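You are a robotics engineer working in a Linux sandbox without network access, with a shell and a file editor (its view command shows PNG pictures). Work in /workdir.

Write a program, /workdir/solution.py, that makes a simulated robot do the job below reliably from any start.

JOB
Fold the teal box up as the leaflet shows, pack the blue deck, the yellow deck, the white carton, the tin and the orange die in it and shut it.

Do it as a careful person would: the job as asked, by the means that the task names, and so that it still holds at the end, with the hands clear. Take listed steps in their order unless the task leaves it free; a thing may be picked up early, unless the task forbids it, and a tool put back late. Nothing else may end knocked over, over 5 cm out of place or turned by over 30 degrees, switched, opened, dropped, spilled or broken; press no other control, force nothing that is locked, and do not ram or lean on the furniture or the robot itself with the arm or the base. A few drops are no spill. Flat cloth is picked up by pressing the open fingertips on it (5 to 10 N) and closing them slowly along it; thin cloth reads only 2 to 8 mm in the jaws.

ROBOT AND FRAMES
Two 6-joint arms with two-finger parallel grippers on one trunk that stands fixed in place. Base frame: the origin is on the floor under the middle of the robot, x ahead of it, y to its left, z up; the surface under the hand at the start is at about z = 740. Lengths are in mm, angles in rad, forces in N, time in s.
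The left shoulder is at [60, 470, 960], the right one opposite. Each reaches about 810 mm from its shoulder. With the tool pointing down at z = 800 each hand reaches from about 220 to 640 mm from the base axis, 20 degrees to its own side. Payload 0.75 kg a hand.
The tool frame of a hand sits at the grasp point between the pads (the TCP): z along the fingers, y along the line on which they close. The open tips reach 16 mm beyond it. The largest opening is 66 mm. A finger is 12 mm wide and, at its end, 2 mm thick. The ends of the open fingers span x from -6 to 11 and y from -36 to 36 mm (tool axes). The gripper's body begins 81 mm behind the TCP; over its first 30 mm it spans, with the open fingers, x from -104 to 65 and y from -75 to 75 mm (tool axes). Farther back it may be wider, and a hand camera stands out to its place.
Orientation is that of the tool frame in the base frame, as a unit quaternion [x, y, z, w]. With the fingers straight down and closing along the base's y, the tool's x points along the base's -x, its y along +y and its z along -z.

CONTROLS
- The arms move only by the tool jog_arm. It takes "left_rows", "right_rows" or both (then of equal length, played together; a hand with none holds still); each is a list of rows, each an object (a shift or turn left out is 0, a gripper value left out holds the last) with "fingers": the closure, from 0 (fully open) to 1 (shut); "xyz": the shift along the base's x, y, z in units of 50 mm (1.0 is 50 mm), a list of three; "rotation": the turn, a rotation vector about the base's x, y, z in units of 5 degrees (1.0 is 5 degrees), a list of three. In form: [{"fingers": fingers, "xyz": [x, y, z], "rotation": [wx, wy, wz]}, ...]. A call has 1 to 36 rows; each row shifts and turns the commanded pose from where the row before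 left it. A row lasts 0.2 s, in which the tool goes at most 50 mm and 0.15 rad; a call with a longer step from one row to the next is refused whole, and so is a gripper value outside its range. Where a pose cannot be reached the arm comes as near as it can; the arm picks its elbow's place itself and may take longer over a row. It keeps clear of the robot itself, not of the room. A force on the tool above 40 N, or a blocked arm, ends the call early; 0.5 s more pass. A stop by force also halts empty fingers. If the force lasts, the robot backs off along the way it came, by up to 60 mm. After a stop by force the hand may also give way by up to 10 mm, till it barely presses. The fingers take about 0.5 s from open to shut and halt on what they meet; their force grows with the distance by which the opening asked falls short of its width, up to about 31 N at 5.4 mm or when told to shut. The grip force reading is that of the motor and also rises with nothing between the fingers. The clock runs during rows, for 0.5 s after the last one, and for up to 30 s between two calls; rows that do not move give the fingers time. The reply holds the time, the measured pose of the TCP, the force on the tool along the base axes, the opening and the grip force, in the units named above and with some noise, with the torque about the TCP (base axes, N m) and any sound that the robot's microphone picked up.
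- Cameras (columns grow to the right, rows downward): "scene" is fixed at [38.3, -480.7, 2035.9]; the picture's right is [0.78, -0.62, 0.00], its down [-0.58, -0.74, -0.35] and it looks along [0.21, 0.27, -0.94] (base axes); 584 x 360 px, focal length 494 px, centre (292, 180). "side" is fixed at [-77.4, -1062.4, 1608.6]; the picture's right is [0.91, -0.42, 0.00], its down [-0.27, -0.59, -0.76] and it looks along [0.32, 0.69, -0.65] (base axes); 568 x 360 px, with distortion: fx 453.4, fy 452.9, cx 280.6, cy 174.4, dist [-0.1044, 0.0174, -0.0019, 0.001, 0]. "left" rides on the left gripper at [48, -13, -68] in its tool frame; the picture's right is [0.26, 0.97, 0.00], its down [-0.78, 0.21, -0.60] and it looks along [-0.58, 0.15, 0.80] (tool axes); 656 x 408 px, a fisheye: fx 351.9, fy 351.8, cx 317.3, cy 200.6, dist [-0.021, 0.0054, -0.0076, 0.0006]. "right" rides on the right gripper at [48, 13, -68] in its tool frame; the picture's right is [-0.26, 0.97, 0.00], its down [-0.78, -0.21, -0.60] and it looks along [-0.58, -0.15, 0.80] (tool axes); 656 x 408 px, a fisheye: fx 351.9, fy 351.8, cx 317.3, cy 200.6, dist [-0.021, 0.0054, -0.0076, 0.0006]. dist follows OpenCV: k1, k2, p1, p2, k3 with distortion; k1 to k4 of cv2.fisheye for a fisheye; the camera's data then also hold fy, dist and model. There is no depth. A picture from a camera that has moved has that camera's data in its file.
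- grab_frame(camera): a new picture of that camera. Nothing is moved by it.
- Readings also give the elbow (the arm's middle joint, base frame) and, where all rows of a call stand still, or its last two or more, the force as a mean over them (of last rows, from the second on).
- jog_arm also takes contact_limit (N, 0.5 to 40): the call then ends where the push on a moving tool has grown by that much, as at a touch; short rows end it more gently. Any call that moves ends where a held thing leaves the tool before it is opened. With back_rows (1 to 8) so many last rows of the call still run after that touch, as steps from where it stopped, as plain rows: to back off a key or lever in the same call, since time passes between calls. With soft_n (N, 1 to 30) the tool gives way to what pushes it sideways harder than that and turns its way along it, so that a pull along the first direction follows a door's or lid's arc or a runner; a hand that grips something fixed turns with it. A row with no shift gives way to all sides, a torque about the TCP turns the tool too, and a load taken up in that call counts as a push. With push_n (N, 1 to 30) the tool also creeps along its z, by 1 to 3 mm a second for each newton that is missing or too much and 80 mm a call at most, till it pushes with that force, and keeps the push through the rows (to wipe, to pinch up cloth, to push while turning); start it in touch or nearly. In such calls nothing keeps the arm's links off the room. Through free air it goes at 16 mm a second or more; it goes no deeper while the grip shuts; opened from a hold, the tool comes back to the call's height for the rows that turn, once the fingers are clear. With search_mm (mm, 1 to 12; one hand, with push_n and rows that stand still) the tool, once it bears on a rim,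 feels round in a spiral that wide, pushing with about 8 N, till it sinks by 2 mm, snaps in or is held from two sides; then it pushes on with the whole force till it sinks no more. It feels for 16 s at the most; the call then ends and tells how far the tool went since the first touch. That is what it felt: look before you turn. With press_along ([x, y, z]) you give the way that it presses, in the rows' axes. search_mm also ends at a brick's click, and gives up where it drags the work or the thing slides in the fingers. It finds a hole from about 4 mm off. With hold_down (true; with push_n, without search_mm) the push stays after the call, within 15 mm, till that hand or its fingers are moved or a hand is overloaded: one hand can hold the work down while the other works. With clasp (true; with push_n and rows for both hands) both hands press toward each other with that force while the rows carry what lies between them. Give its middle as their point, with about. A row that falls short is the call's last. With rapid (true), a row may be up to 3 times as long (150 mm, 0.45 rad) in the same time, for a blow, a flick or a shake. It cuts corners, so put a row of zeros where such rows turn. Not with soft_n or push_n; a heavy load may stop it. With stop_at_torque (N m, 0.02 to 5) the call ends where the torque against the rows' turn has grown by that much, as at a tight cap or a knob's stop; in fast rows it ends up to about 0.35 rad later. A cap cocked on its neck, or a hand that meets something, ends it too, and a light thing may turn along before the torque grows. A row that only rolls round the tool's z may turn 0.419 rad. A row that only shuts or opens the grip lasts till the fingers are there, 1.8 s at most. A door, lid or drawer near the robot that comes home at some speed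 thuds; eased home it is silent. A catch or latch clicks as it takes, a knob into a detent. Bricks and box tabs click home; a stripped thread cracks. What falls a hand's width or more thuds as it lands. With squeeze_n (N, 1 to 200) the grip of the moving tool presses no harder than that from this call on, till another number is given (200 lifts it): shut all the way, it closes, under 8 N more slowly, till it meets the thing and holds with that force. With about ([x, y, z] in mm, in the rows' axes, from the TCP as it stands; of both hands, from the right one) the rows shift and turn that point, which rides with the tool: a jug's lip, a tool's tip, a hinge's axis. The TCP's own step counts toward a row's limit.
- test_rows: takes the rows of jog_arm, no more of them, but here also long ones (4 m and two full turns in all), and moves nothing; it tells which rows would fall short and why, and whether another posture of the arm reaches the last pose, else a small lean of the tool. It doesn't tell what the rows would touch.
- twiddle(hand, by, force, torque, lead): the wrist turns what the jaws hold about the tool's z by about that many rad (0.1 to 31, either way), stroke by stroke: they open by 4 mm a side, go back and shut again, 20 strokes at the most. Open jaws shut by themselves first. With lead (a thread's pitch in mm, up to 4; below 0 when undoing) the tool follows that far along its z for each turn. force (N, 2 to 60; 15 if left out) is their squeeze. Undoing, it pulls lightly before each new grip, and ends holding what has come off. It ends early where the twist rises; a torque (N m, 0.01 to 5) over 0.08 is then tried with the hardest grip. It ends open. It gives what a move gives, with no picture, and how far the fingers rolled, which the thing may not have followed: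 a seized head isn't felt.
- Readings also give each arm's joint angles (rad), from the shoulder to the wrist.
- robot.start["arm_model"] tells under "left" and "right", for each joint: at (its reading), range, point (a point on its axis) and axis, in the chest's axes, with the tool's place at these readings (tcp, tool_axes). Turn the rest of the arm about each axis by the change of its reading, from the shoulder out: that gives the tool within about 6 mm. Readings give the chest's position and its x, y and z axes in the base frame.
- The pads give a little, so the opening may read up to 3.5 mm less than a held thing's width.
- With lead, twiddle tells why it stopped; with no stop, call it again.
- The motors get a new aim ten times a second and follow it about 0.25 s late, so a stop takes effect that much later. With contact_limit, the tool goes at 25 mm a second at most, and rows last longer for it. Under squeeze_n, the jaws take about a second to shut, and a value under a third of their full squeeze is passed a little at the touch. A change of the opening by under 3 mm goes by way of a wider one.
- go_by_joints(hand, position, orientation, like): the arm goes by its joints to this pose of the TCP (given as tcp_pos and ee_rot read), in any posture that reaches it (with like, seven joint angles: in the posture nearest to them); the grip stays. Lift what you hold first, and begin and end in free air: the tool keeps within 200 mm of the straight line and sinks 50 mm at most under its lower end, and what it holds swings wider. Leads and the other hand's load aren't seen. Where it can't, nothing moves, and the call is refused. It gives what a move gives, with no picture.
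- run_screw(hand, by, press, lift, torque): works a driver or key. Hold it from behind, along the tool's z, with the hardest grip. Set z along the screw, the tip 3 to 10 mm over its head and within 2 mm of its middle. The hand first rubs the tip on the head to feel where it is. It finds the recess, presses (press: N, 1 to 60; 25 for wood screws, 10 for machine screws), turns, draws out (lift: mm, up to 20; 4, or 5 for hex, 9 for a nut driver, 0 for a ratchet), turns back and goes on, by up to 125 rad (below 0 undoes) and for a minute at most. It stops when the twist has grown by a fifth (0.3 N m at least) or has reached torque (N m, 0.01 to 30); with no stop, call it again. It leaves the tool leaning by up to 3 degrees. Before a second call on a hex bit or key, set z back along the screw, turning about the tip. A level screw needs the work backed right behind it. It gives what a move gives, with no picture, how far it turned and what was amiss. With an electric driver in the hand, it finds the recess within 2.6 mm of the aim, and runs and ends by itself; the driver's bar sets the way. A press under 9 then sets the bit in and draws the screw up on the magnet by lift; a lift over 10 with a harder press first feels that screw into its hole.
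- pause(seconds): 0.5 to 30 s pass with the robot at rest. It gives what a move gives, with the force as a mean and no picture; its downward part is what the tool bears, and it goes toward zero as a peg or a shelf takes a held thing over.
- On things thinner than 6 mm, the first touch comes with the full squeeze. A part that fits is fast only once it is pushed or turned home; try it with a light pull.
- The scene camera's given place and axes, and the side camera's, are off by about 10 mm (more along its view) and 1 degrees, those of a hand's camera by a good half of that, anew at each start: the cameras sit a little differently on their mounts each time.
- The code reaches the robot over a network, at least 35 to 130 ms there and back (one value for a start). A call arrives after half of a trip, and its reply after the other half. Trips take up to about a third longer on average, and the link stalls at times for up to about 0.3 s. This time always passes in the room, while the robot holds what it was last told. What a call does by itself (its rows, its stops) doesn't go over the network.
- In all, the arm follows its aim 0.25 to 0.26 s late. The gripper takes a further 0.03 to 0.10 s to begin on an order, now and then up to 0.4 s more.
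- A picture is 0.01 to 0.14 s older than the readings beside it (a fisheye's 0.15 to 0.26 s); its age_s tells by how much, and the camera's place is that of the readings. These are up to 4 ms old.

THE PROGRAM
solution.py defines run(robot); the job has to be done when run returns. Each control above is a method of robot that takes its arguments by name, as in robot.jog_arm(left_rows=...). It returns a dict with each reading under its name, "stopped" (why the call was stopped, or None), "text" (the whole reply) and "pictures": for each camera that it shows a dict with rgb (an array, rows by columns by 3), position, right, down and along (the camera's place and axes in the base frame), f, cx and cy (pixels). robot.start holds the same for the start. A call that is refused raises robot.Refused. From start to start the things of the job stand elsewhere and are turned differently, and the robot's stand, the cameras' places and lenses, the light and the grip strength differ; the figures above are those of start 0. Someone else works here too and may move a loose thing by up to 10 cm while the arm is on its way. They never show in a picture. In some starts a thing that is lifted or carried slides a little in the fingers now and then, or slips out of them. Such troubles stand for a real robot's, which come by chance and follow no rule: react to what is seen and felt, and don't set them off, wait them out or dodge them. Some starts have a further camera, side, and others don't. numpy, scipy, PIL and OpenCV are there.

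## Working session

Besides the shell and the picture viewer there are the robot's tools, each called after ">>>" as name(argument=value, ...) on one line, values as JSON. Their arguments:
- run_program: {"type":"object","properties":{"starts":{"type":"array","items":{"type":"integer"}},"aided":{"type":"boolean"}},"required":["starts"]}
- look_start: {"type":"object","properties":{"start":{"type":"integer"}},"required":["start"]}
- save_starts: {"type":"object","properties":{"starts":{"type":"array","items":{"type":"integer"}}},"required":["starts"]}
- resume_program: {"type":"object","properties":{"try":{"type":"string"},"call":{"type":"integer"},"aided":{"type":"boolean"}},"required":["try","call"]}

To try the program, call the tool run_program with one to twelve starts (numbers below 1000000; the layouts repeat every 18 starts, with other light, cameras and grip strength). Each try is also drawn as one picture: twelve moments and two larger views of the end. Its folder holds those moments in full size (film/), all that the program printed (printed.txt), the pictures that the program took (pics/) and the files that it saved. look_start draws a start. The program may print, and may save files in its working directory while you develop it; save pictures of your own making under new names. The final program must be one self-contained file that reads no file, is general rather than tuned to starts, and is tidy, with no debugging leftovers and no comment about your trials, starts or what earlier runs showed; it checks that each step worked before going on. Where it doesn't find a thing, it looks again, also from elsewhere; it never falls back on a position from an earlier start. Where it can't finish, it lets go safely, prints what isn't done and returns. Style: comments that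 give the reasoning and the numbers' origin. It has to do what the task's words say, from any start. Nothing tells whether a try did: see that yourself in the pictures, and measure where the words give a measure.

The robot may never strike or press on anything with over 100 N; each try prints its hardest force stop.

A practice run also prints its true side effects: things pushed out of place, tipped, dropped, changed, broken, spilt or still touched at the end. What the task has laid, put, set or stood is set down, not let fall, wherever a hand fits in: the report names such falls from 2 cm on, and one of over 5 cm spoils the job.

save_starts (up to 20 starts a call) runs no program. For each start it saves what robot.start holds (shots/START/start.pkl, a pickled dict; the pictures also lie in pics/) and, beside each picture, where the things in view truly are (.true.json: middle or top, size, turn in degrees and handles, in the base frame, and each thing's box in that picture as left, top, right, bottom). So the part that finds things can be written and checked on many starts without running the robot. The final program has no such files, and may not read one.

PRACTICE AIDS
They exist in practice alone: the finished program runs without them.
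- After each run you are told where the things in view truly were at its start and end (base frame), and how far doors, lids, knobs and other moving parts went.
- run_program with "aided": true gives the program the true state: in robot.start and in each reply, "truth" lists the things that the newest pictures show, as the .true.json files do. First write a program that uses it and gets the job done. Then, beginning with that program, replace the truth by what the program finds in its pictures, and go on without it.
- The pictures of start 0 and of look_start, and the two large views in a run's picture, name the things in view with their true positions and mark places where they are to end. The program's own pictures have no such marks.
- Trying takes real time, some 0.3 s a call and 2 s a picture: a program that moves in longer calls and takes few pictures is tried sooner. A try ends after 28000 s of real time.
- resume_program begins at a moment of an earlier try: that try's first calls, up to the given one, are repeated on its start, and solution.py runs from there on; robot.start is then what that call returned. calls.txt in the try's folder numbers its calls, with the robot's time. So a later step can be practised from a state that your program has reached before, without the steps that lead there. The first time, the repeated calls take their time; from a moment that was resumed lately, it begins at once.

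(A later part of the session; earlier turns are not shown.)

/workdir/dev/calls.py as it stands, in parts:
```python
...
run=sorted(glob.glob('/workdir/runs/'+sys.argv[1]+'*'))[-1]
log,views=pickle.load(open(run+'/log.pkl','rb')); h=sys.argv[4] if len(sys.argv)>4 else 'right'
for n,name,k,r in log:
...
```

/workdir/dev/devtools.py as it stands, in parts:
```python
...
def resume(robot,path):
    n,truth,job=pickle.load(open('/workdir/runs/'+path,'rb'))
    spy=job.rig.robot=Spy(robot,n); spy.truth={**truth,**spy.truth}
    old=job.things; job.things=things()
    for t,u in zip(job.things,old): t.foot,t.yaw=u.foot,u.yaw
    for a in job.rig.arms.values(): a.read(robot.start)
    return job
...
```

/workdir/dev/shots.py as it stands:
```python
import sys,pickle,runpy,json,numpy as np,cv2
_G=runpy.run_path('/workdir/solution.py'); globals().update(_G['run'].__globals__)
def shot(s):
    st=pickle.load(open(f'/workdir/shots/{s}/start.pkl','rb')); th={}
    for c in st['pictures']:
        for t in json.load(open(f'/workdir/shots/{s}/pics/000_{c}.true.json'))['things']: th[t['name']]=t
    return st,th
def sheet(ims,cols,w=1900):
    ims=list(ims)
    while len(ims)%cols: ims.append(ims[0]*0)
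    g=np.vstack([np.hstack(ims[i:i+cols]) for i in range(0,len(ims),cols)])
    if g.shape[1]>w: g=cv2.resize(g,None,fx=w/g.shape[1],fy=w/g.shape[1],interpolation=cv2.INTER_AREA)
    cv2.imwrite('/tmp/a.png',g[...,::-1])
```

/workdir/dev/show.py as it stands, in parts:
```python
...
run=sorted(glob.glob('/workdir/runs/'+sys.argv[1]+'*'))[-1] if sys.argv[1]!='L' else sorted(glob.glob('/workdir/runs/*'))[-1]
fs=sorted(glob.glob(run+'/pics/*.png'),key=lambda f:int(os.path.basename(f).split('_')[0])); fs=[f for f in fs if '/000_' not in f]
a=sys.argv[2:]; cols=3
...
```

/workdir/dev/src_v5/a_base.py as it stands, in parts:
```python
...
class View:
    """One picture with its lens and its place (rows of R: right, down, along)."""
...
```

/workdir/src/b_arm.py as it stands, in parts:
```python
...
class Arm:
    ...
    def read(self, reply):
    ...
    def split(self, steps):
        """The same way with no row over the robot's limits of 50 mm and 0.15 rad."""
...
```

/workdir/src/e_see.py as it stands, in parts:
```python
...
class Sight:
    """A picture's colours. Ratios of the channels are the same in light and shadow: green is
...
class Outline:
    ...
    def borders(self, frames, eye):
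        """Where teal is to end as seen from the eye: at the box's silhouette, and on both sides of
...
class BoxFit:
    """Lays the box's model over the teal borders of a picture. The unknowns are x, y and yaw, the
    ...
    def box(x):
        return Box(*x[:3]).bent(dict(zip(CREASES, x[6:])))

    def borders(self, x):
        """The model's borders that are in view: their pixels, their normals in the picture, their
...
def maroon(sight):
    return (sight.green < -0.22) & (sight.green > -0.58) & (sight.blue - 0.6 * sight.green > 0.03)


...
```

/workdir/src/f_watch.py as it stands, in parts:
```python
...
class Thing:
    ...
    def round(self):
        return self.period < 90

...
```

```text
truly, at the start (base frame, mm): teal box middle [440.0, -49.0, 741.0], turned -162.0 degrees; blue deck middle [593.0, 306.0, 758.0], turned -87.0 degrees; teal box inside top [441.0, -50.0, 743.0], turned -162.0 degrees; yellow deck middle [593.0, 210.0, 758.0], turned -94.0 degrees; white carton middle [493.0, 210.0, 762.0], turned -85.0 degrees; tin middle [493.0, 306.0, 761.0], turned -90.0 degrees; orange die middle [403.0, 258.0, 761.0], turned -76.0 degrees; teal box right front ear middle [296.0, 16.0, 741.0], turned to -0.0 degrees (shut 90.0, open 0.0); teal box right side middle [328.0, -84.0, 741.0], turned to 0.0 degrees (shut 90.0, open 0.0); teal box front wall middle [409.0, 50.0, 741.0], turned to -0.0 degrees (shut 90.0, open 0.0); teal box wall top middle [402.0, 74.0, 741.0], turned to -0.0 degrees (shut 90.0, open 0.0); teal box right back ear middle [359.0, -182.0, 741.0], turned to 0.0 degrees (shut 90.0, open 0.0); teal box inner wall middle [394.0, 97.0, 741.0], turned to 0.0 degrees (shut 90.0, open 0.0); red parts board middle [498.0, 258.0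, 744.0], turned -90.0 degrees; teal box back wall middle [472.0, -147.0, 741.0], turned to -0.0 degrees (shut 90.0, open 0.0); teal box left front ear middle [521.0, 88.0, 741.0], turned to -0.0 degrees (shut 90.0, open 0.0)
truly, at the end (base frame, mm): teal box middle [377.0, -171.0, 742.0], turned -169.0 degrees; blue deck middle [567.0, 322.0, 758.0], turned -89.0 degrees; teal box inside top [378.0, -173.0, 743.0], turned -169.0 degrees; yellow deck middle [593.0, 210.0, 758.0], turned -94.0 degrees; white carton middle [493.0, 210.0, 762.0], turned -85.0 degrees; tin middle [493.0, 306.0, 761.0], turned -90.0 degrees; orange die middle [403.0, 258.0, 761.0], turned -76.0 degrees; teal box back wall middle [398.0, -272.0, 741.0], turned to -0.0 degrees (shut 90.0, open 0.0); teal box right side middle [262.0, -194.0, 742.0], turned to 0.4 degrees (shut 90.0, open 0.0); teal box right back ear middle [282.0, -295.0, 742.0], turned to 0.3 degrees (shut 90.0, open 0.0); teal box front wall middle [357.0, -70.0, 742.0], turned to 0.2 degrees (shut 90.0, open 0.0); teal box lid middle [417.0, -368.0, 741.0], turned to 0.0 degrees (shut 90.0, open 0.0); teal box right lid wing middle [311.0, -392.0, 742.0], turned to 0.1 degrees (shut 90.0, open 0.0); teal box right front ear middle [241.0, -91.0, 742.0], turned to -0.0 degrees (shut 90.0, open 0.0); teal box left side middle [493.0, -148.0, 742.0], turned to 0.2 degrees (shut 90.0, open 0.0); teal box left back ear middle [513.0, -248.0, 742.0], turned to 0.2 degrees (shut 90.0, open 0.0)
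truly, parts that move: teal box right front ear turns from 90 (shut) to 0 (open) degrees: -0 at the start, -0 to -0 on the way, -0 at the end; teal box right side turns from 90 (shut) to 0 (open) degrees: 0 at the start, 0 to 0.4 on the way, 0.4 at the end; teal box front wall turns from 90 (shut) to 0 (open) degrees: -0 at the start, -0 to 0.2 on the way, 0.2 at the end; teal box wall top turns from 90 (shut) to 0 (open) degrees: -0 at the start, -0 to -0 on the way, -0 at the end; teal box right back ear turns from 90 (shut) to 0 (open) degrees: 0 at the start, 0 to 0.3 on the way, 0.3 at the end; teal box inner wall turns from 90 (shut) to 0 (open) degrees: 0 at the start, 0 to 0 on the way, -0 at the end; teal box back wall turns from 90 (shut) to 0 (open) degrees: -0 at the start, -0 to 0.1 on the way, -0 at the end; teal box left front ear turns from 90 (shut) to 0 (open) degrees: -0 at the start, -0 to -0 on the way, -0 at the end

start 5: the program ran to its end; ended at 78 s after 37 calls; force stops 0; side effects: none; picture: runs/064_start5/film.png
truly, at the start (base frame, mm): teal box middle [368.0, -314.0, 741.0], turned -178.0 degrees; blue deck middle [468.0, -48.0, 758.0], turned -175.0 degrees; teal box inside top [368.0, -316.0, 743.0], turned -178.0 degrees; yellow deck middle [372.0, -52.0, 758.0], turned 178.0 degrees; white carton middle [368.0, 48.0, 762.0], turned -173.0 degrees; tin middle [464.0, 52.0, 761.0], turned -178.0 degrees; orange die middle [412.0, 140.0, 761.0], turned -164.0 degrees; red parts board middle [416.0, 45.0, 744.0], turned -178.0 degrees; teal box front wall middle [364.0, -211.0, 741.0], turned to -0.0 degrees (shut 90.0, open 0.0); teal box wall top middle [363.0, -186.0, 741.0], turned to -0.0 degrees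 (shut 90.0, open 0.0); teal box inner wall middle [362.0, -162.0, 741.0], turned to 0.0 degrees (shut 90.0, open 0.0); teal box right front ear middle [246.0, -214.0, 741.0], turned to -0.0 degrees (shut 90.0, open 0.0); teal box left front ear middle [481.0, -204.0, 741.0], turned to -0.0 degrees (shut 90.0, open 0.0); teal box right side middle [250.0, -319.0, 741.0], turned to 0.0 degrees (shut 90.0, open 0.0); teal box left side middle [486.0, -309.0, 741.0], turned to 0.0 degrees (shut 90.0, open 0.0); teal box back wall middle [372.0, -417.0, 741.0], turned to -0.0 degrees (shut 90.0, open 0.0)
truly, at the end (base frame, mm): teal box middle [368.0, -314.0, 741.0], turned -178.0 degrees; blue deck middle [468.0, -48.0, 758.0], turned -175.0 degrees; teal box inside top [368.0, -316.0, 743.0], turned -178.0 degrees; yellow deck middle [372.0, -52.0, 758.0], turned 178.0 degrees; white carton middle [368.0, 48.0, 762.0], turned -173.0 degrees; tin middle [464.0, 52.0, 761.0], turned -178.0 degrees; orange die middle [412.0, 140.0, 761.0], turned -164.0 degrees; teal box right lid wing middle [268.0, -522.0, 741.0], turned to 0.0 degrees (shut 90.0, open 0.0); teal box lid flap middle [380.0, -609.0, 741.0], turned to 0.0 degrees (shut 90.0, open 0.0); teal box lid middle [376.0, -515.0, 741.0], turned to 0.0 degrees (shut 90.0, open 0.0); teal box right back ear middle [254.0, -421.0, 741.0], turned to 0.0 degrees (shut 90.0, open 0.0); teal box back wall middle [372.0, -417.0, 741.0], turned to -0.0 degrees (shut 90.0, open 0.0); teal box left lid wing middle [485.0, -514.0, 741.0], turned to 0.0 degrees (shut 90.0, open 0.0); teal box left back ear middle [490.0, -412.0, 741.0], turned to 0.0 degrees (shut 90.0, open 0.0); teal box right side middle [250.0, -319.0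, 741.0], turned to 0.0 degrees (shut 90.0, open 0.0); teal box left side middle [486.0, -309.0, 741.0], turned to 0.0 degrees (shut 90.0, open 0.0)
truly, parts that move: teal box front wall turns from 90 (shut) to 0 (open) degrees: -0 at the start, -0 to -0 on the way, -0 at the end; teal box wall top turns from 90 (shut) to 0 (open) degrees: -0 at the start, -0 to -0 on the way, -0 at the end; teal box inner wall turns from 90 (shut) to 0 (open) degrees: 0 at the start, 0 to 0 on the way, 0 at the end; teal box right front ear turns from 90 (shut) to 0 (open) degrees: -0 at the start, -0 to -0 on the way, -0 at the end; teal box left front ear turns from 90 (shut) to 0 (open) degrees: -0 at the start, -0 to -0 on the way, -0 at the end; teal box right side turns from 90 (shut) to 0 (open) degrees: 0 at the start, 0 to 0 on the way, 0 at the end; teal box left side turns from 90 (shut) to 0 (open) degrees: 0 at the start, 0 to 0 on the way, 0 at the end; teal box back wall turns from 90 (shut) to 0 (open) degrees: -0 at the start, -0 to -0 on the way, -0 at the end

start 6: the program ran to its end; ended at 94 s after 47 calls; force stops 0; side effects: none; picture: runs/064_start6/film.png
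truly, at the start (base frame, mm): teal box middle [324.0, -101.0, 741.0], turned -179.0 degrees; blue deck middle [464.0, 252.0, 758.0], turned -83.0 degrees; teal box inside top [324.0, -103.0, 743.0], turned -179.0 degrees; yellow deck middle [470.0, 157.0, 758.0], turned -90.0 degrees; white carton middle [370.0, 150.0, 762.0], turned -81.0 degrees; tin middle [364.0, 246.0, 761.0], turned -86.0 degrees; orange die middle [277.0, 192.0, 761.0], turned -72.0 degrees; teal box front wall middle [322.0, 2.0, 741.0], turned to -0.0 degrees (shut 90.0, open 0.0); teal box wall top middle [322.0, 27.0, 741.0], turned to -0.0 degrees (shut 90.0, open 0.0); teal box inner wall middle [322.0, 51.0, 741.0], turned to 0.0 degrees (shut 90.0, open 0.0); teal box left side middle [442.0, -99.0, 741.0], turned to 0.0 degrees (shut 90.0, open 0.0); teal box left front ear middle [440.0, 6.0, 741.0], turned to -0.0 degrees (shut 90.0, open 0.0); teal box right side middle [206.0, -103.0, 741.0], turned to 0.0 degrees (shut 90.0, open 0.0); teal box right front ear middle [204.0, 2.0, 741.0], turned to -0.0 degrees (shut 90.0, open 0.0); teal box back wall middle [325.0, -204.0, 741.0], turned to -0.0 degrees (shut 90.0, open 0.0); teal box left back ear middle [443.0, -202.0, 741.0], turned to 0.0 degrees (shut 90.0, open 0.0)
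truly, at the end (base frame, mm): teal box middle [370.0, -163.0, 742.0], turned 179.0 degrees; blue deck middle [464.0, 252.0, 758.0], turned -83.0 degrees; teal box inside top [370.0, -164.0, 743.0], turned 179.0 degrees; yellow deck middle [470.0, 157.0, 758.0], turned -90.0 degrees; white carton middle [370.0, 150.0, 762.0], turned -81.0 degrees; tin middle [364.0, 246.0, 761.0], turned -86.0 degrees; orange die middle [277.0, 192.0, 761.0], turned -72.0 degrees; teal box back wall middle [369.0, -266.0, 741.0], turned to -0.0 degrees (shut 90.0, open 0.0); teal box right back ear middle [251.0, -264.0, 742.0], turned to 0.3 degrees (shut 90.0, open 0.0); teal box right side middle [252.0, -161.0, 742.0], turned to 0.3 degrees (shut 90.0, open 0.0); teal box lid middle [367.0, -364.0, 741.0], turned to 0.0 degrees (shut 90.0, open 0.0); teal box left back ear middle [487.0, -267.0, 742.0], turned to 0.1 degrees (shut 90.0, open 0.0); teal box left side middle [488.0, -164.0, 742.0], turned to 0.1 degrees (shut 90.0, open 0.0); teal box front wall middle [372.0, -59.0, 742.0], turned to 0.0 degrees (shut 90.0, open 0.0); teal box right lid wing middle [259.0, -365.0, 742.0], turned to 0.1 degrees (shut 90.0, open 0.0); teal box right front ear middle [254.0, -56.0, 742.0], turned to -0.0 degrees (shut 90.0, open 0.0)
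truly, parts that move: teal box front wall turns from 90 (shut) to 0 (open) degrees: -0 at the start, -0 to -0 on the way, 0 at the end; teal box wall top turns from 90 (shut) to 0 (open) degrees: -0 at the start, -0 to -0 on the way, 0 at the end; teal box inner wall turns from 90 (shut) to 0 (open) degrees: 0 at the start, 0 to 0 on the way, -0 at the end; teal box left side turns from 90 (shut) to 0 (open) degrees: 0 at the start, 0 to 0.1 on the way, 0.1 at the end; teal box left front ear turns from 90 (shut) to 0 (open) degrees: -0 at the start, -0 to -0 on the way, -0 at the end; teal box right side turns from 90 (shut) to 0 (open) degrees: 0 at the start, 0 to 0.3 on the way, 0.3 at the end; teal box right front ear turns from 90 (shut) to 0 (open) degrees: -0 at the start, -0 to -0 on the way, -0 at the end; teal box back wall turns from 90 (shut) to 0 (open) degrees: -0 at the start, -0 to -0 on the way, -0 at the end

start 8: the program ran to its end; ended at 141 s after 72 calls; force stops 0; side effects: none; picture: runs/064_start8/film.png
truly, at the start (base frame, mm): teal box middle [404.0, -155.0, 741.0], turned -165.0 degrees; blue deck middle [535.0, 201.0, 758.0], turned -88.0 degrees; teal box inside top [404.0, -157.0, 743.0], turned -165.0 degrees; yellow deck middle [534.0, 105.0, 758.0], turned -95.0 degrees; white carton middle [434.0, 106.0, 762.0], turned -86.0 degrees; tin middle [435.0, 202.0, 761.0], turned -91.0 degrees; orange die middle [344.0, 155.0, 761.0], turned -77.0 degrees; teal box right side middle [290.0, -186.0, 741.0], turned to 0.0 degrees (shut 90.0, open 0.0); teal box back wall middle [430.0, -255.0, 741.0], turned to -0.0 degrees (shut 90.0, open 0.0); teal box front wall middle [377.0, -55.0, 741.0],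 turned to -0.0 degrees (shut 90.0, open 0.0); teal box wall top middle [371.0, -31.0, 741.0], turned to -0.0 degrees (shut 90.0, open 0.0); teal box right back ear middle [316.0, -285.0, 741.0], turned to 0.0 degrees (shut 90.0, open 0.0); teal box left side middle [518.0, -125.0, 741.0], turned to 0.0 degrees (shut 90.0, open 0.0); teal box right front ear middle [263.0, -84.0, 741.0], turned to -0.0 degrees (shut 90.0, open 0.0); teal box inner wall middle [364.0, -8.0, 741.0], turned to 0.0 degrees (shut 90.0, open 0.0); teal box left back ear middle [544.0, -224.0, 741.0], turned to 0.0 degrees (shut 90.0, open 0.0)
truly, at the end (base frame, mm): teal box middle [377.0, -166.0, 742.0], turned -165.0 degrees; blue deck middle [535.0, 201.0, 758.0], turned -88.0 degrees; teal box inside top [378.0, -168.0, 743.0], turned -165.0 degrees; yellow deck middle [534.0, 105.0, 758.0], turned -95.0 degrees; white carton middle [434.0, 106.0, 762.0], turned -86.0 degrees; tin middle [435.0, 202.0, 761.0], turned -91.0 degrees; orange die middle [344.0, 155.0, 761.0], turned -77.0 degrees; teal box back wall middle [404.0, -266.0, 741.0], turned to -0.0 degrees (shut 90.0, open 0.0); teal box right side middle [263.0, -197.0, 742.0], turned to 0.1 degrees (shut 90.0, open 0.0); teal box right back ear middle [290.0, -296.0, 742.0], turned to 0.1 degrees (shut 90.0, open 0.0); teal box front wall middle [350.0, -66.0, 742.0], turned to 0.2 degrees (shut 90.0, open 0.0); teal box lid middle [430.0, -360.0, 741.0], turned to 0.0 degrees (shut 90.0, open 0.0); teal box right lid wing middle [326.0, -391.0, 742.0], turned to 0.0 degrees (shut 90.0, open 0.0); teal box right front ear middle [236.0, -95.0, 742.0], turned to -0.0 degrees (shut 90.0, open 0.0); teal box left side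 middle [492.0, -135.0, 742.0], turned to 0.1 degrees (shut 90.0, open 0.0); teal box left back ear middle [518.0, -234.0, 742.0], turned to 0.2 degrees (shut 90.0, open 0.0)
truly, parts that move: teal box right side turns from 90 (shut) to 0 (open) degrees: 0 at the start, 0 to 0.1 on the way, 0.1 at the end; teal box back wall turns from 90 (shut) to 0 (open) degrees: -0 at the start, -0 to 0.1 on the way, -0 at the end; teal box front wall turns from 90 (shut) to 0 (open) degrees: -0 at the start, -0 to 0.2 on the way, 0.2 at the end; teal box wall top turns from 90 (shut) to 0 (open) degrees: -0 at the start, -0 to -0 on the way, 0 at the end; teal box right back ear turns from 90 (shut) to 0 (open) degrees: 0 at the start, 0 to 0.1 on the way, 0.1 at the end; teal box left side turns from 90 (shut) to 0 (open) degrees: 0 at the start, 0 to 0.1 on the way, 0.1 at the end; teal box right front ear turns from 90 (shut) to 0 (open) degrees: -0 at the start, -0 to -0 on the way, -0 at the end; teal box inner wall turns from 90 (shut) to 0 (open) degrees: 0 at the start, 0 to 0 on the way, 0 at the end

start 11: the program ran to its end; ended at 130 s after 65 calls; force stops 0; side effects: none; picture: runs/064_start11/film.png
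truly, at the start (base frame, mm): teal box middle [341.0, -189.0, 741.0], turned -150.0 degrees; blue deck middle [486.0, 197.0, 758.0], turned -88.0 degrees; teal box inside top [342.0, -191.0, 743.0], turned -150.0 degrees; yellow deck middle [484.0, 101.0, 758.0], turned -95.0 degrees; white carton middle [384.0, 103.0, 762.0], turned -86.0 degrees; tin middle [386.0, 199.0, 761.0], turned -91.0 degrees; orange die middle [295.0, 152.0, 761.0], turned -77.0 degrees; red parts board middle [390.0, 151.0, 744.0], turned -91.0 degrees; teal box front wall middle [289.0, -100.0, 741.0], turned to -0.0 degrees (shut 90.0, open 0.0); teal box left front ear middle [390.0, -39.0, 741.0], turned to -0.0 degrees (shut 90.0, open 0.0); teal box wall top middle [276.0, -78.0, 741.0], turned to -0.0 degrees (shut 90.0, open 0.0); teal box inner wall middle [264.0, -57.0, 741.0], turned to 0.0 degrees (shut 90.0, open 0.0); teal box right side middle [239.0, -249.0, 741.0], turned to 0.0 degrees (shut 90.0, open 0.0); teal box left side middle [443.0, -130.0, 741.0], turned to 0.0 degrees (shut 90.0, open 0.0); teal box right front ear middle [186.0, -158.0, 741.0], turned to -0.0 degrees (shut 90.0, open 0.0); teal box back wall middle [393.0, -278.0, 741.0], turned to -0.0 degrees (shut 90.0, open 0.0)
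truly, at the end (base frame, mm): teal box middle [366.0, -183.0, 742.0], turned -152.0 degrees; blue deck middle [486.0, 197.0, 758.0], turned -88.0 degrees; teal box inside top [367.0, -184.0, 743.0], turned -152.0 degrees; yellow deck middle [491.0, 131.0, 758.0], turned -96.0 degrees; white carton middle [384.0, 103.0, 762.0], turned -86.0 degrees; tin middle [386.0, 199.0, 761.0], turned -91.0 degrees; orange die middle [295.0, 152.0, 761.0], turned -77.0 degrees; teal box right side middle [262.0, -239.0, 742.0], turned to 0.1 degrees (shut 90.0, open 0.0); teal box back wall middle [415.0, -274.0, 742.0], turned to -0.0 degrees (shut 90.0, open 0.0); teal box right back ear middle [311.0, -329.0, 742.0], turned to 0.2 degrees (shut 90.0, open 0.0); teal box front wall middle [317.0, -92.0, 742.0], turned to 0.2 degrees (shut 90.0, open 0.0); teal box right front ear middle [212.0, -146.0, 742.0], turned to -0.0 degrees (shut 90.0, open 0.0); teal box wall top middle [305.0, -70.0, 742.0], turned to -0.0 degrees (shut 90.0, open 0.0); teal box left side middle [470.0, -127.0, 742.0], turned to 0.3 degrees (shut 90.0, open 0.0); teal box left back ear middle [519.0, -217.0, 742.0], turned to 0.3 degrees (shut 90.0, open 0.0); teal box inner wall middle [294.0, -48.0, 742.0], turned to -0.0 degrees (shut 90.0, open 0.0)
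truly, parts that move: teal box front wall turns from 90 (shut) to 0 (open) degrees: -0 at the start, -0 to 0.2 on the way, 0.2 at the end; teal box left front ear turns from 90 (shut) to 0 (open) degrees: -0 at the start, -0 to -0 on the way, -0 at the end; teal box wall top turns from 90 (shut) to 0 (open) degrees: -0 at the start, -0 to -0 on the way, -0 at the end; teal box inner wall turns from 90 (shut) to 0 (open) degrees: 0 at the start, 0 to 0 on the way, -0 at the end; teal box right side turns from 90 (shut) to 0 (open) degrees: 0 at the start, 0 to 0.1 on the way, 0.1 at the end; teal box left side turns from 90 (shut) to 0 (open) degrees: 0 at the start, 0 to 0.3 on the way, 0.3 at the end; teal box right front ear turns from 90 (shut) to 0 (open) degrees: -0 at the start, -0 to -0 on the way, -0 at the end; teal box back wall turns from 90 (shut) to 0 (open) degrees: -0 at the start, -0 to 0.1 on the way, -0 at the end

start 14: the program ran to its end; ended at 132 s after 67 calls; force stops 0; side effects: none; picture: runs/064_start14/film.png
truly, at the start (base frame, mm): teal box middle [361.0, -93.0, 741.0], turned 158.0 degrees; blue deck middle [501.0, 298.0, 758.0], turned -88.0 degrees; teal box inside top [360.0, -94.0, 743.0], turned 158.0 degrees; yellow deck middle [498.0, 202.0, 758.0], turned -95.0 degrees; white carton middle [398.0, 204.0, 762.0], turned -86.0 degrees; tin middle [401.0, 300.0, 761.0], turned -91.0 degrees; orange die middle [310.0, 255.0, 761.0], turned -77.0 degrees; teal box front wall middle [399.0, 3.0, 741.0], turned to -0.0 degrees (shut 90.0, open 0.0); teal box wall top middle [409.0, 26.0, 741.0], turned to -0.0 degrees (shut 90.0, open 0.0); teal box right front ear middle [291.0, 49.0, 741.0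], turned to -0.0 degrees (shut 90.0, open 0.0); teal box inner wall middle [418.0, 49.0, 741.0], turned to 0.0 degrees (shut 90.0, open 0.0); teal box right side middle [251.0, -49.0, 741.0], turned to 0.0 degrees (shut 90.0, open 0.0); teal box left front ear middle [510.0, -39.0, 741.0], turned to -0.0 degrees (shut 90.0, open 0.0); teal box left side middle [470.0, -137.0, 741.0], turned to 0.0 degrees (shut 90.0, open 0.0); teal box back wall middle [322.0, -189.0, 741.0], turned to -0.0 degrees (shut 90.0, open 0.0); teal box right back ear middle [213.0, -144.0, 741.0], turned to 0.0 degrees (shut 90.0, open 0.0)
truly, at the end (base frame, mm): teal box middle [378.0, -163.0, 742.0], turned 163.0 degrees; blue deck middle [501.0, 298.0, 758.0], turned -88.0 degrees; teal box inside top [378.0, -165.0, 743.0], turned 163.0 degrees; yellow deck middle [498.0, 202.0, 758.0], turned -95.0 degrees; white carton middle [398.0, 204.0, 762.0], turned -86.0 degrees; tin middle [401.0, 300.0, 761.0], turned -91.0 degrees; orange die middle [310.0, 255.0, 761.0], turned -77.0 degrees; teal box back wall middle [348.0, -262.0, 742.0], turned to -0.0 degrees (shut 90.0, open 0.0); teal box right back ear middle [236.0, -227.0, 742.0], turned to 0.2 degrees (shut 90.0, open 0.0); teal box right side middle [265.0, -129.0, 742.0], turned to 0.2 degrees (shut 90.0, open 0.0); teal box lid middle [320.0, -356.0, 741.0], turned to 0.0 degrees (shut 90.0, open 0.0); teal box left back ear middle [461.0, -296.0, 742.0], turned to 0.3 degrees (shut 90.0, open 0.0); teal box left side middle [491.0, -198.0, 742.0], turned to 0.3 degrees (shut 90.0, open 0.0); teal box right lid wing middle [215.0, -327.0, 742.0], turned to 0.0 degrees (shut 90.0, open 0.0); teal box front wall middle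 [408.0, -65.0, 742.0], turned to 0.2 degrees (shut 90.0, open 0.0); teal box left lid wing middle [423.0, -390.0, 742.0], turned to 0.0 degrees (shut 90.0, open 0.0)
truly, parts that move: teal box front wall turns from 90 (shut) to 0 (open) degrees: -0 at the start, -0 to 0.2 on the way, 0.2 at the end; teal box wall top turns from 90 (shut) to 0 (open) degrees: -0 at the start, -0 to -0 on the way, -0 at the end; teal box right front ear turns from 90 (shut) to 0 (open) degrees: -0 at the start, -0 to -0 on the way, -0 at the end; teal box inner wall turns from 90 (shut) to 0 (open) degrees: 0 at the start, 0 to 0 on the way, -0 at the end; teal box right side turns from 90 (shut) to 0 (open) degrees: 0 at the start, 0 to 0.2 on the way, 0.2 at the end; teal box left front ear turns from 90 (shut) to 0 (open) degrees: -0 at the start, -0 to -0 on the way, -0 at the end; teal box left side turns from 90 (shut) to 0 (open) degrees: 0 at the start, 0 to 0.3 on the way, 0.3 at the end; teal box back wall turns from 90 (shut) to 0 (open) degrees: -0 at the start, -0 to 0.1 on the way, -0 at the end

start 15: the program ran to its end; ended at 142 s after 74 calls; force stops 0; side effects: none; picture: runs/064_start15/film.png
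truly, at the start (base frame, mm): teal box middle [357.0, -189.0, 741.0], turned 145.0 degrees; blue deck middle [301.0, 286.0, 758.0], turned 4.0 degrees; teal box inside top [356.0, -190.0, 743.0], turned 145.0 degrees; yellow deck middle [397.0, 288.0, 758.0], turned -3.0 degrees; white carton middle [399.0, 188.0, 762.0], turned 6.0 degrees; tin middle [303.0, 186.0, 761.0], turned 1.0 degrees; orange die middle [353.0, 97.0, 761.0], turned 15.0 degrees; teal box right front ear middle [319.0, -35.0, 741.0], turned to 0.0 degrees (shut 90.0, open 0.0); teal box right side middle [259.0, -122.0, 741.0], turned to 0.0 degrees (shut 90.0, open 0.0); teal box front wall middle [415.0, -103.0, 741.0], turned to -0.0 degrees (shut 90.0, open 0.0); teal box wall top middle [429.0, -83.0, 741.0], turned to -0.0 degrees (shut 90.0, open 0.0); teal box inner wall middle [443.0, -63.0, 741.0], turned to 0.0 degrees (shut 90.0, open 0.0); teal box right back ear middle [201.0, -206.0, 741.0], turned to 0.0 degrees (shut 90.0, open 0.0); teal box back wall middle [298.0, -274.0, 741.0], turned to -0.0 degrees (shut 90.0, open 0.0); red parts board middle [351.0, 192.0, 744.0], turned 1.0 degrees; teal box left front ear middle [513.0, -169.0, 741.0], turned to -0.0 degrees (shut 90.0, open 0.0)
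truly, at the end (base frame, mm): teal box middle [389.0, -171.0, 741.0], turned 148.0 degrees; blue deck middle [301.0, 286.0, 758.0], turned 4.0 degrees; teal box inside top [388.0, -173.0, 743.0], turned 148.0 degrees; yellow deck middle [397.0, 288.0, 758.0], turned -3.0 degrees; white carton middle [399.0, 188.0, 762.0], turned 6.0 degrees; tin middle [303.0, 186.0, 761.0], turned 1.0 degrees; orange die middle [353.0, 97.0, 761.0], turned 15.0 degrees; teal box back wall middle [334.0, -259.0, 741.0], turned to 0.0 degrees (shut 90.0, open 0.0); teal box lid middle [282.0, -342.0, 742.0], turned to -0.0 degrees (shut 90.0, open 0.0); teal box right back ear middle [235.0, -196.0, 742.0], turned to 0.2 degrees (shut 90.0, open 0.0); teal box right lid wing middle [189.0, -287.0, 742.0], turned to 0.0 degrees (shut 90.0, open 0.0); teal box left back ear middle [435.0, -321.0, 742.0], turned to 0.4 degrees (shut 90.0, open 0.0); teal box left lid wing middle [373.0, -402.0, 742.0], turned to 0.0 degrees (shut 90.0, open 0.0); teal box right side middle [289.0, -109.0, 742.0], turned to 0.1 degrees (shut 90.0, open 0.0); teal box lid flap middle [233.0, -421.0, 741.0], turned to 0.0 degrees (shut 90.0, open 0.0); teal box left side middle [489.0, -234.0, 742.0], turned to 0.3 degrees (shut 90.0, open 0.0)
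truly, parts that move: teal box right front ear turns from 90 (shut) to 0 (open) degrees: 0 at the start, 0 to 0 on the way, -0 at the end; teal box right side turns from 90 (shut) to 0 (open) degrees: 0 at the start, 0 to 0.1 on the way, 0.1 at the end; teal box front wall turns from 90 (shut) to 0 (open) degrees: -0 at the start, -0 to 0.2 on the way, 0.2 at the end; teal box wall top turns from 90 (shut) to 0 (open) degrees: -0 at the start, -0 to -0 on the way, -0 at the end; teal box inner wall turns from 90 (shut) to 0 (open) degrees: 0 at the start, 0 to 0 on the way, -0 at the end; teal box right back ear turns from 90 (shut) to 0 (open) degrees: 0 at the start, 0 to 0.2 on the way, 0.2 at the end; teal box back wall turns from 90 (shut) to 0 (open) degrees: -0 at the start, -0 to 0.1 on the way, 0 at the end; teal box left front ear turns from 90 (shut) to 0 (open) degrees: -0 at the start, -0 to -0 on the way, -0 at the end

start 16: the program ran to its end; ended at 231 s after 106 calls; force stops 0; side effects: none; picture: runs/064_start16/film.png
truly, at the start (base frame, mm): teal box middle [492.0, -250.0, 741.0], turned -160.0 degrees; blue deck middle [593.0, 156.0, 758.0], turned -87.0 degrees; teal box inside top [493.0, -251.0, 743.0], turned -160.0 degrees; yellow deck middle [593.0, 60.0, 758.0], turned -94.0 degrees; white carton middle [493.0, 60.0, 762.0], turned -85.0 degrees; tin middle [493.0, 156.0, 761.0], turned -90.0 degrees; orange die middle [403.0, 108.0, 761.0], turned -76.0 degrees; teal box wall top middle [449.0, -129.0, 741.0], turned to -0.0 degrees (shut 90.0, open 0.0); teal box right front ear middle [345.0, -191.0, 741.0], turned to -0.0 degrees (shut 90.0, open 0.0); teal box inner wall middle [440.0, -106.0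, 741.0], turned to 0.0 degrees (shut 90.0, open 0.0); teal box front wall middle [457.0, -152.0, 741.0], turned to -0.0 degrees (shut 90.0, open 0.0); teal box right side middle [381.0, -290.0, 741.0], turned to 0.0 degrees (shut 90.0, open 0.0); teal box left front ear middle [567.0, -110.0, 741.0], turned to -0.0 degrees (shut 90.0, open 0.0); teal box left side middle [603.0, -209.0, 741.0], turned to 0.0 degrees (shut 90.0, open 0.0); teal box right back ear middle [416.0, -386.0, 741.0], turned to 0.0 degrees (shut 90.0, open 0.0); teal box back wall middle [527.0, -347.0, 741.0], turned to -0.0 degrees (shut 90.0, open 0.0)
truly, at the end (base frame, mm): teal box middle [378.0, -220.0, 742.0], turned -165.0 degrees; blue deck middle [593.0, 156.0, 758.0], turned -87.0 degrees; teal box inside top [379.0, -222.0, 743.0], turned -165.0 degrees; yellow deck middle [593.0, 60.0, 758.0], turned -94.0 degrees; white carton middle [493.0, 60.0, 762.0], turned -85.0 degrees; tin middle [493.0, 156.0, 761.0], turned -90.0 degrees; orange die middle [403.0, 108.0, 761.0], turned -76.0 degrees; teal box right side middle [264.0, -251.0, 742.0], turned to 0.2 degrees (shut 90.0, open 0.0); teal box right back ear middle [291.0, -350.0, 742.0], turned to 0.2 degrees (shut 90.0, open 0.0); teal box back wall middle [405.0, -320.0, 741.0], turned to -0.0 degrees (shut 90.0, open 0.0); teal box front wall middle [351.0, -121.0, 742.0], turned to 0.0 degrees (shut 90.0, open 0.0); teal box right front ear middle [237.0, -149.0, 742.0], turned to -0.0 degrees (shut 90.0, open 0.0); teal box wall top middle [345.0, -97.0, 742.0], turned to 0.0 degrees (shut 90.0, open 0.0); teal box right lid wing middle [327.0, -446.0, 742.0], turned to 0.0 degrees (shut 90.0, open 0.0); teal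 box lid middle [431.0, -414.0, 741.0], turned to 0.0 degrees (shut 90.0, open 0.0); teal box left side middle [492.0, -189.0, 742.0], turned to 0.2 degrees (shut 90.0, open 0.0)
truly, parts that move: teal box wall top turns from 90 (shut) to 0 (open) degrees: -0 at the start, -0 to -0 on the way, 0 at the end; teal box right front ear turns from 90 (shut) to 0 (open) degrees: -0 at the start, -0 to -0 on the way, -0 at the end; teal box inner wall turns from 90 (shut) to 0 (open) degrees: 0 at the start, 0 to 0 on the way, 0 at the end; teal box front wall turns from 90 (shut) to 0 (open) degrees: -0 at the start, -0 to 0.1 on the way, 0 at the end; teal box right side turns from 90 (shut) to 0 (open) degrees: 0 at the start, 0 to 0.2 on the way, 0.2 at the end; teal box left front ear turns from 90 (shut) to 0 (open) degrees: -0 at the start, -0 to -0 on the way, 0 at the end; teal box left side turns from 90 (shut) to 0 (open) degrees: 0 at the start, 0 to 0.2 on the way, 0.2 at the end; teal box right back ear turns from 90 (shut) to 0 (open) degrees: 0 at the start, 0 to 0.2 on the way, 0.2 at the end

start 17: the program ran to its end; ended at 101 s after 47 calls; force stops 0; side effects: none; picture: runs/064_start17/film.png
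truly, at the start (base frame, mm): teal box middle [326.0, -163.0, 741.0], turned 176.0 degrees; blue deck middle [493.0, 206.0, 758.0], turned -87.0 degrees; teal box inside top [326.0, -165.0, 743.0], turned 176.0 degrees; yellow deck middle [493.0, 110.0, 758.0], turned -94.0 degrees; white carton middle [393.0, 110.0, 762.0], turned -85.0 degrees; tin middle [393.0, 206.0, 761.0], turned -90.0 degrees; orange die middle [303.0, 158.0, 761.0], turned -76.0 degrees; teal box front wall middle [333.0, -60.0, 741.0], turned to -0.0 degrees (shut 90.0, open 0.0); teal box wall top middle [335.0, -36.0, 741.0], turned to -0.0 degrees (shut 90.0, open 0.0); teal box inner wall middle [337.0, -11.0, 741.0], turned to 0.0 degrees (shut 90.0, open 0.0); teal box left side middle [444.0, -172.0, 741.0], turned to 0.0 degrees (shut 90.0, open 0.0); teal box right side middle [208.0, -155.0, 741.0], turned to 0.0 degrees (shut 90.0, open 0.0); teal box left front ear middle [451.0, -67.0, 741.0], turned to -0.0 degrees (shut 90.0, open 0.0); teal box right front ear middle [216.0, -50.0, 741.0], turned to -0.0 degrees (shut 90.0, open 0.0); teal box back wall middle [318.0, -266.0, 741.0], turned to -0.0 degrees (shut 90.0, open 0.0); teal box left back ear middle [436.0, -274.0, 741.0], turned to 0.0 degrees (shut 90.0, open 0.0)
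truly, at the end (base frame, mm): teal box middle [368.0, -157.0, 741.0], turned 177.0 degrees; blue deck middle [493.0, 206.0, 758.0], turned -87.0 degrees; teal box inside top [368.0, -159.0, 743.0], turned 177.0 degrees; yellow deck middle [493.0, 110.0, 758.0], turned -94.0 degrees; white carton middle [393.0, 110.0, 762.0], turned -85.0 degrees; tin middle [393.0, 206.0, 761.0], turned -90.0 degrees; orange die middle [303.0, 158.0, 761.0], turned -76.0 degrees; teal box back wall middle [362.0, -261.0, 741.0], turned to 0.0 degrees (shut 90.0, open 0.0); teal box right back ear middle [245.0, -254.0, 742.0], turned to 0.3 degrees (shut 90.0, open 0.0); teal box right side middle [250.0, -151.0, 742.0], turned to 0.3 degrees (shut 90.0, open 0.0); teal box lid middle [357.0, -358.0, 741.0], turned to -0.0 degrees (shut 90.0, open 0.0); teal box left back ear middle [480.0, -266.0, 742.0], turned to 0.6 degrees (shut 90.0, open 0.0); teal box left side middle [486.0, -164.0, 742.0], turned to 0.4 degrees (shut 90.0, open 0.0); teal box right lid wing middle [249.0, -355.0, 742.0], turned to 0.0 degrees (shut 90.0, open 0.0); teal box front wall middle [373.0, -54.0, 742.0], turned to 0.2 degrees (shut 90.0, open 0.0); teal box left lid wing middle [465.0, -367.0, 742.0], turned to 0.2 degrees (shut 90.0, open 0.0)
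truly, parts that move: teal box front wall turns from 90 (shut) to 0 (open) degrees: -0 at the start, -0 to 0.2 on the way, 0.2 at the end; teal box wall top turns from 90 (shut) to 0 (open) degrees: -0 at the start, -0 to -0 on the way, -0 at the end; teal box inner wall turns from 90 (shut) to 0 (open) degrees: 0 at the start, 0 to 0 on the way, -0 at the end; teal box left side turns from 90 (shut) to 0 (open) degrees: 0 at the start, 0 to 0.4 on the way, 0.4 at the end; teal box right side turns from 90 (shut) to 0 (open) degrees: 0 at the start, 0 to 0.3 on the way, 0.3 at the end; teal box left front ear turns from 90 (shut) to 0 (open) degrees: -0 at the start, -0 to -0 on the way, -0 at the end; teal box right front ear turns from 90 (shut) to 0 (open) degrees: -0 at the start, -0 to -0 on the way, 0 at the end; teal box back wall turns from 90 (shut) to 0 (open) degrees: -0 at the start, -0 to 0.1 on the way, 0 at the end
```

```bash
cd /workdir; for s in 0 1 3 4 5 6 8 11 14 15 16 17; do echo "-$s"; grep -v "^==" runs/064_start$s/trace.txt | head -9 | cut -c1-230; done
```

```text
-0
l 0.98/850 0.9 l 0.89/632 1.2 l 0.98/423 1.1 l 0.82/823 1.2 r 1.00/987 1.2 r 0.92/924 1.7 r 0.99/733 2.2 r 0.99/928 2.2 r 0.95/897 1.7 scene 0.99 [-22.4  -5. ] board 0.37 == calibrate 24 t=56

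box err [ 3.3 -7.  -0.6] edge 238 board [442. 104. 176.] -6.21987608760125
[-0.2  1.2 -1.9  0.9 -1.2 -1.1]
[ 0.2  0.6 -0.9 -2.3  1.1 -0.8]
true board [433.0, 102.0, 744.0] -91.0
-1
l 0.86/798 1.0 l 0.85/916 1.0 l 0.84/513 1.0 l 0.88/1040 1.3 r 0.92/803 1.3 r 1.00/993 1.4 r 0.96/889 1.4 r 0.92/911 1.4 r 0.90/631 1.6 scene 0.97 [ 24.4 -31.7] board 0.41 == calibrate 24 t=54

box err [-3.3 -6.9 -0.9] edge 230 board [370. 172.  90.] 22.0
[ 1.2  1.6 -1.9 -2.3 -0.   0.4]
[ 0.2  0.7 -0.9 -2.4  2.5  0.9]
true board [372.0, 164.0, 744.0] -179.0
[39r -3,-16,67 o66 SEE 0.92/921 dz-1 e-4,-6,-1 | 392,-216,-24 ]
[47r 1,-7,2 o66 F1,-10,21 | 402,-194,-22 ]
[50r -43,-50,247 o66 BLIND 0.21/170 dz1 e-30,-5,7 | 402,-193,-22 ]
-3
l 0.90/905 1.3 l 0.84/859 1.7 l 0.87/545 1.5 l 0.89/1076 1.6 r 0.93/989 1.6 r 0.93/1078 1.9 r 0.99/955 2.0 r 0.99/1037 2.1 r 0.87/709 2.2 scene 1.00 [-0.5 -3.7] board 0.33 == calibrate 24 t=55

box err [-3.7 -5.3 -1.3] edge 234 board [386. 144.  90.] -6.0
[ 1.5  1.5 -1.5 -3.2 -1.5 -0. ]
[-1.6  0.5 -0.8  2.5  3.1 -1.2]
true board [396.0, 158.0, 744.0] 1.0
[39r -1,-21,68 o66 SEE 0.92/1014 dz-1 e-4,-4,-1 | 432,-218,-17 ]
[43r -38,-32,3 o65 F5,5,8 | 397,-225,-15 ]
[46r -34,-51,254 o66 SEE 1.00/816 dz1 e-3,-6,-1 | 396,-225,-15 ]
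-4
l 0.97/935 0.7 l 0.90/743 1.3 l 0.98/463 1.1 l 0.86/766 1.2 r 1.00/1030 2.1 r 0.92/996 2.1 r 0.94/971 2.2 r 0.95/924 2.2 r 0.90/948 2.7 scene 0.99 [-15.6  19.4] board 0.38 == calibrate 24 t=57

box err [-0.4 -2.8 -0.1] edge 282 board [490. 256.   4.] 145.78012391239878
[-0.5  0.4 -0.6  1.7  0.8  2.1]
[-0.1 -0.3  0.4 -0.1  0.2  4.8]
true board [498.0, 258.0, 744.0] -90.0
[39r -4,-17,68 o66 SEE 0.90/891 dz-1 e0,-3,0 | 440,-49,18 ]
[46r -100,-111,4 o66 F6,4,9 | 385,-164,13 ]
[49r -57,-52,247 o66 SEE 1.00/910 dz-0 e-2,-4,1 | 385,-166,12 ]
-5
l 0.99/1026 1.5 l 0.89/680 1.2 l 0.91/547 1.2 l 0.89/865 1.3 r 0.99/955 1.3 r 0.92/958 1.4 r 1.00/778 1.7 r 1.00/940 1.6 r 0.97/1063 2.3 scene 0.84 [-8.5 -2. ] board 0.43 == calibrate 24 t=56

box err [ 1. -3.  0.] edge 230 board [414.  60.  94.] -96.61025491338617
[ 1.1  1.8 -2.7 -3.5  0.7 -1.2]
[ 0.8  0.5 -0.7 -1.7  0.6  1.5]
true board [416.0, 45.0, 744.0] -178.0
-6
l 0.99/943 0.5 l 0.84/695 1.2 l 0.88/567 1.1 l 0.89/896 1.2 r 1.00/1100 1.6 r 0.92/984 1.7 r 0.99/821 1.8 r 1.00/1092 1.8 r 0.87/947 1.9 scene 1.00 [-7.1 -5.6] board 0.41 == calibrate 24 t=53

box err [ 5.1 -3.7 -0.3] edge 186 board [378. 200.   6.] 84.86854097302465
[-1.4  0.9 -1.3  1.9  0.9 -2.1]
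[-0.6  0.1 -0.4  0.5 -0.3  2.3]
true board [372.0, 198.0, 744.0] -86.0
[39r -3,-18,66 o66 SEE 0.94/975 dz-1 e5,-3,0 | 324,-101,1 ]
[44r 42,-86,3 o66 F-1,3,7 | 370,-161,-1 ]
[47r -36,-56,255 o66 SEE 0.99/824 dz0 e5,-4,0 | 370,-163,-1 ]
-8
l 0.93/1060 0.4 l 0.91/849 0.9 l 0.98/468 1.0 l 0.86/865 1.4 r 1.00/1029 1.5 r 0.92/1016 2.3 r 0.99/829 4.2 r 0.95/975 4.4 r 0.91/954 3.8 scene 0.98 [ -4.8 -22.2] board 0.34 == calibrate 24 t=54

box err [ 0.4 -1.8  0.7] edge 230 board [434. 156.   4.] 45.78012391239878
[-0.6  1.  -1.1  0.9  1.   0.6]
[ 0.4  0.2 -0.3 -0.5 -0.2 -2. ]
true board [439.0, 154.0, 744.0] -91.0
[39r 2,-22,69 o66 SEE 0.93/940 dz0 e1,-1,1 | 404,-155,15 ]
[47r -31,-32,4 o65 F7,2,10 | 381,-164,15 ]
[50r -55,-51,245 o66 SEE 1.00/905 dz0 e-1,-2,0 | 380,-164,15 ]
-11
l 0.91/869 0.9 l 0.89/760 1.1 l 0.97/438 1.2 l 0.93/813 1.0 r 0.96/1076 1.5 r 0.90/1019 1.4 r 0.98/1009 1.8 r 0.95/959 1.4 r 0.86/1013 2.1 scene 0.96 [ 4.3 13.2] board 0.36 == calibrate 24 t=53

box err [ 2.4 -7.5 -0.8] edge 190 board [402. 148. 176.] 37.78012391239875
[ 0.7  1.7 -2.  -1.2 -2.   0.4]
[-1.6  0.2 -0.2  1.   1.4  1.4]
true board [390.0, 151.0, 744.0] -91.0
[39r -3,-18,66 o66 SEE 0.90/947 dz-0 e4,-6,-1 | 341,-189,30 ]
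[44r 25,-12,3 o64 F-10,1,19 | 363,-184,29 ]
[47r -39,-21,254 o66 SEE 1.00/735 dz1 e2,-9,-1 | 364,-184,28 ]
-14
l 0.93/942 2.0 l 0.84/861 1.8 l 0.84/479 1.9 l 0.89/1087 1.8 r 0.93/838 2.0 r 0.96/1072 2.1 r 0.99/954 2.1 r 0.97/1034 2.1 r 0.90/663 2.1 scene 0.94 [ -6.7 -16.8] board 0.40 == calibrate 24 t=55

box err [0.  3.5 0.4] edge 182 board [402. 264.   2.] 158.82599279271528
[ 0.9  0.8 -0.4 -4.1  1.  -1. ]
[-1.3  0.  -0.5  4.9 -0.1 -1.8]
true board [404.0, 252.0, 744.0] -91.0
[39r -3,-21,66 o66 SEE 0.92/1013 dz-1 e0,4,1 | 361,-93,-22 ]
[46r 45,-86,3 o66 F-2,7,10 | 376,-159,-17 ]
[49r -16,-76,256 o66 SEE 0.99/817 dz-0 e0,1,0 | 376,-161,-17 ]
-15
l 0.92/781 0.7 l 0.85/864 1.7 l 0.83/364 1.7 l 0.80/793 1.6 r 0.94/830 1.6 r 0.99/897 1.6 r 0.97/910 1.6 r 0.87/849 1.5 r 0.97/653 1.6 scene 0.88 [ -5.  -10.8] board 0.32 == calibrate 24 t=57

box err [1.6 1.1 1.1] edge 182 board [346. 192.  96.] 32.36886936799365
[ 0.2  0.7 -0.4 -1.4  1.   0.8]
[ 0.3  0.9 -1.3 -0.2  0.1  0.1]
true board [351.0, 192.0, 744.0] 1.0
[39r 0,-20,65 o66 SEE 0.91/953 dz-1 e2,2,1 | 357,-189,-35 ]
[43r 24,-7,2 o65 F-3,-9,21 | 387,-171,-32 ]
[46r -42,-53,256 o66 BLIND 0.13/105 dz-0 e-18,-7,16 | 388,-171,-32 ]
-16
l 0.94/930 0.8 l 0.89/698 2.7 l 0.98/424 2.8 l 0.97/732 3.6 r 1.00/1035 3.7 r 0.91/1034 3.9 r 1.00/890 4.2 r 0.94/961 4.4 r 0.83/1009 5.2 l 0.95/910 0.8 l 0.89/699 2.7 l 0.98/425 2.6 l 0.95/727 3.4 r 1.00/1046 3.6 r 0.92/1022 3.7 

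box err [1.  8.6 1.3] edge 282 board [494. 112.   4.] 1.7801239123987784
[-1.5  1.6 -2.   2.3  1.5  0.5]
[ 2.4 -0.3  0.4 -2.4 -2.4  2.1]
true board [498.0, 108.0, 744.0] -90.0
[79r -3,-17,66 o66 SEE 0.91/959 dz-0 e1,9,2 | 492,-250,20 ]
[84r -100,42,4 o66 F7,-2,8 | 393,-234,18 ]
[87r -73,-16,260 o66 SEE 1.00/848 dz-0 e-2,6,1 | 391,-234,18 ]
-17
l 0.99/1037 1.0 l 0.87/743 1.4 l 0.97/609 1.2 l 0.85/927 1.3 r 1.00/1216 1.3 r 0.93/958 1.2 r 0.99/827 1.3 r 1.00/1114 1.3 r 0.97/819 1.5 scene 0.93 [ 3.5 -2.9] board 0.37 == calibrate 24 t=58

box err [ 5.6 -4.7 -0.9] edge 198 board [402. 152.   4.] 41.78012391239878
[ 0.   1.6 -2.2 -1.7  0.6 -2.5]
[-0.6  0.5 -0.9 -0.1  0.5 -2.3]
true board [398.0, 158.0, 744.0] -90.0
[39r -1,-18,69 o66 SEE 0.93/929 dz-0 e5,-4,-1 | 326,-163,-4 ]
[44r 41,-17,2 o65 F-8,-2,17 | 367,-157,-3 ]
[47r -29,-64,250 o66 SEE 0.99/831 dz1 e7,-6,-1 | 368,-157,-3 ]
```

```bash
cd /workdir; cat > dev/data.py <<'E'
exec(open('/workdir/dev/shots.py').read())
import glob,os
def load(run):
    """list of dicts n, view, truth, guess, spread, x"""
    run=sorted(glob.glob('/workdir/runs/'+run))[-1]
    log,views=pickle.load(open(run+'/log.pkl','rb'))
    fs=[f for f in sorted(glob.glob(run+'/pics/*.png'),key=lambda f:int(os.path.basename(f).split('_')[0])) if '/000_' not in f]
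    for d,f in zip(views,fs[-len(views):]):
        v=View.__new__(View); v.__dict__.update(d['view']); assert v.name in f
        v.rgb=cv2.imread(f)[...,::-1].copy(); d['view']=v
    return views
def bright(v): return (255*(v.rgb/255.)**.7).astype(np.uint8).copy()
def dots(im,uv,c):
    for u in uv: cv2.circle(im,tuple(np.round(u).astype(int).tolist()),1,c,-1)
def label(im,txt):
    im=cv2.resize(im,(656,408)); cv2.putText(im,txt,(4,20),0,.6,(255,255,255),2); return im
def draw(fit,x,txt=''):
    im=bright(fit.view); im[fit.sight.hidden]//=2
    for u in fit.uv.round().astype(int): im[min(u[1],im.shape[0]-1),min(u[0],im.shape[1]-1)]=(255,255,0)
    dots(im,fit.borders(x)[0],(255,0,0)); return label(im,txt)
def refit(d): return BoxFit(Sight(d['view']),BoxFit.box(d['guess']),d['spread'])
E
cat > /tmp/v3.py <<'E'
exec(open('/workdir/dev/data.py').read())
ims=[]
for s in (3,6,11,16):
    V=load(f'064_start{s}'); k=max(i for i,d in enumerate(V) if d['view'].name=='scene' and 'guess' in d)
    v=V[k]['view']; S=Sight(v); im=bright(v); im[maroon(S)]=(255,0,255); ims.append(label(im,str(s)))
    ims+=[label(bright(V[k+j]['view']),'') for j in (1,4)]
sheet(ims,3)
E
python3 /tmp/v3.py
```

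```text
(no output)
```

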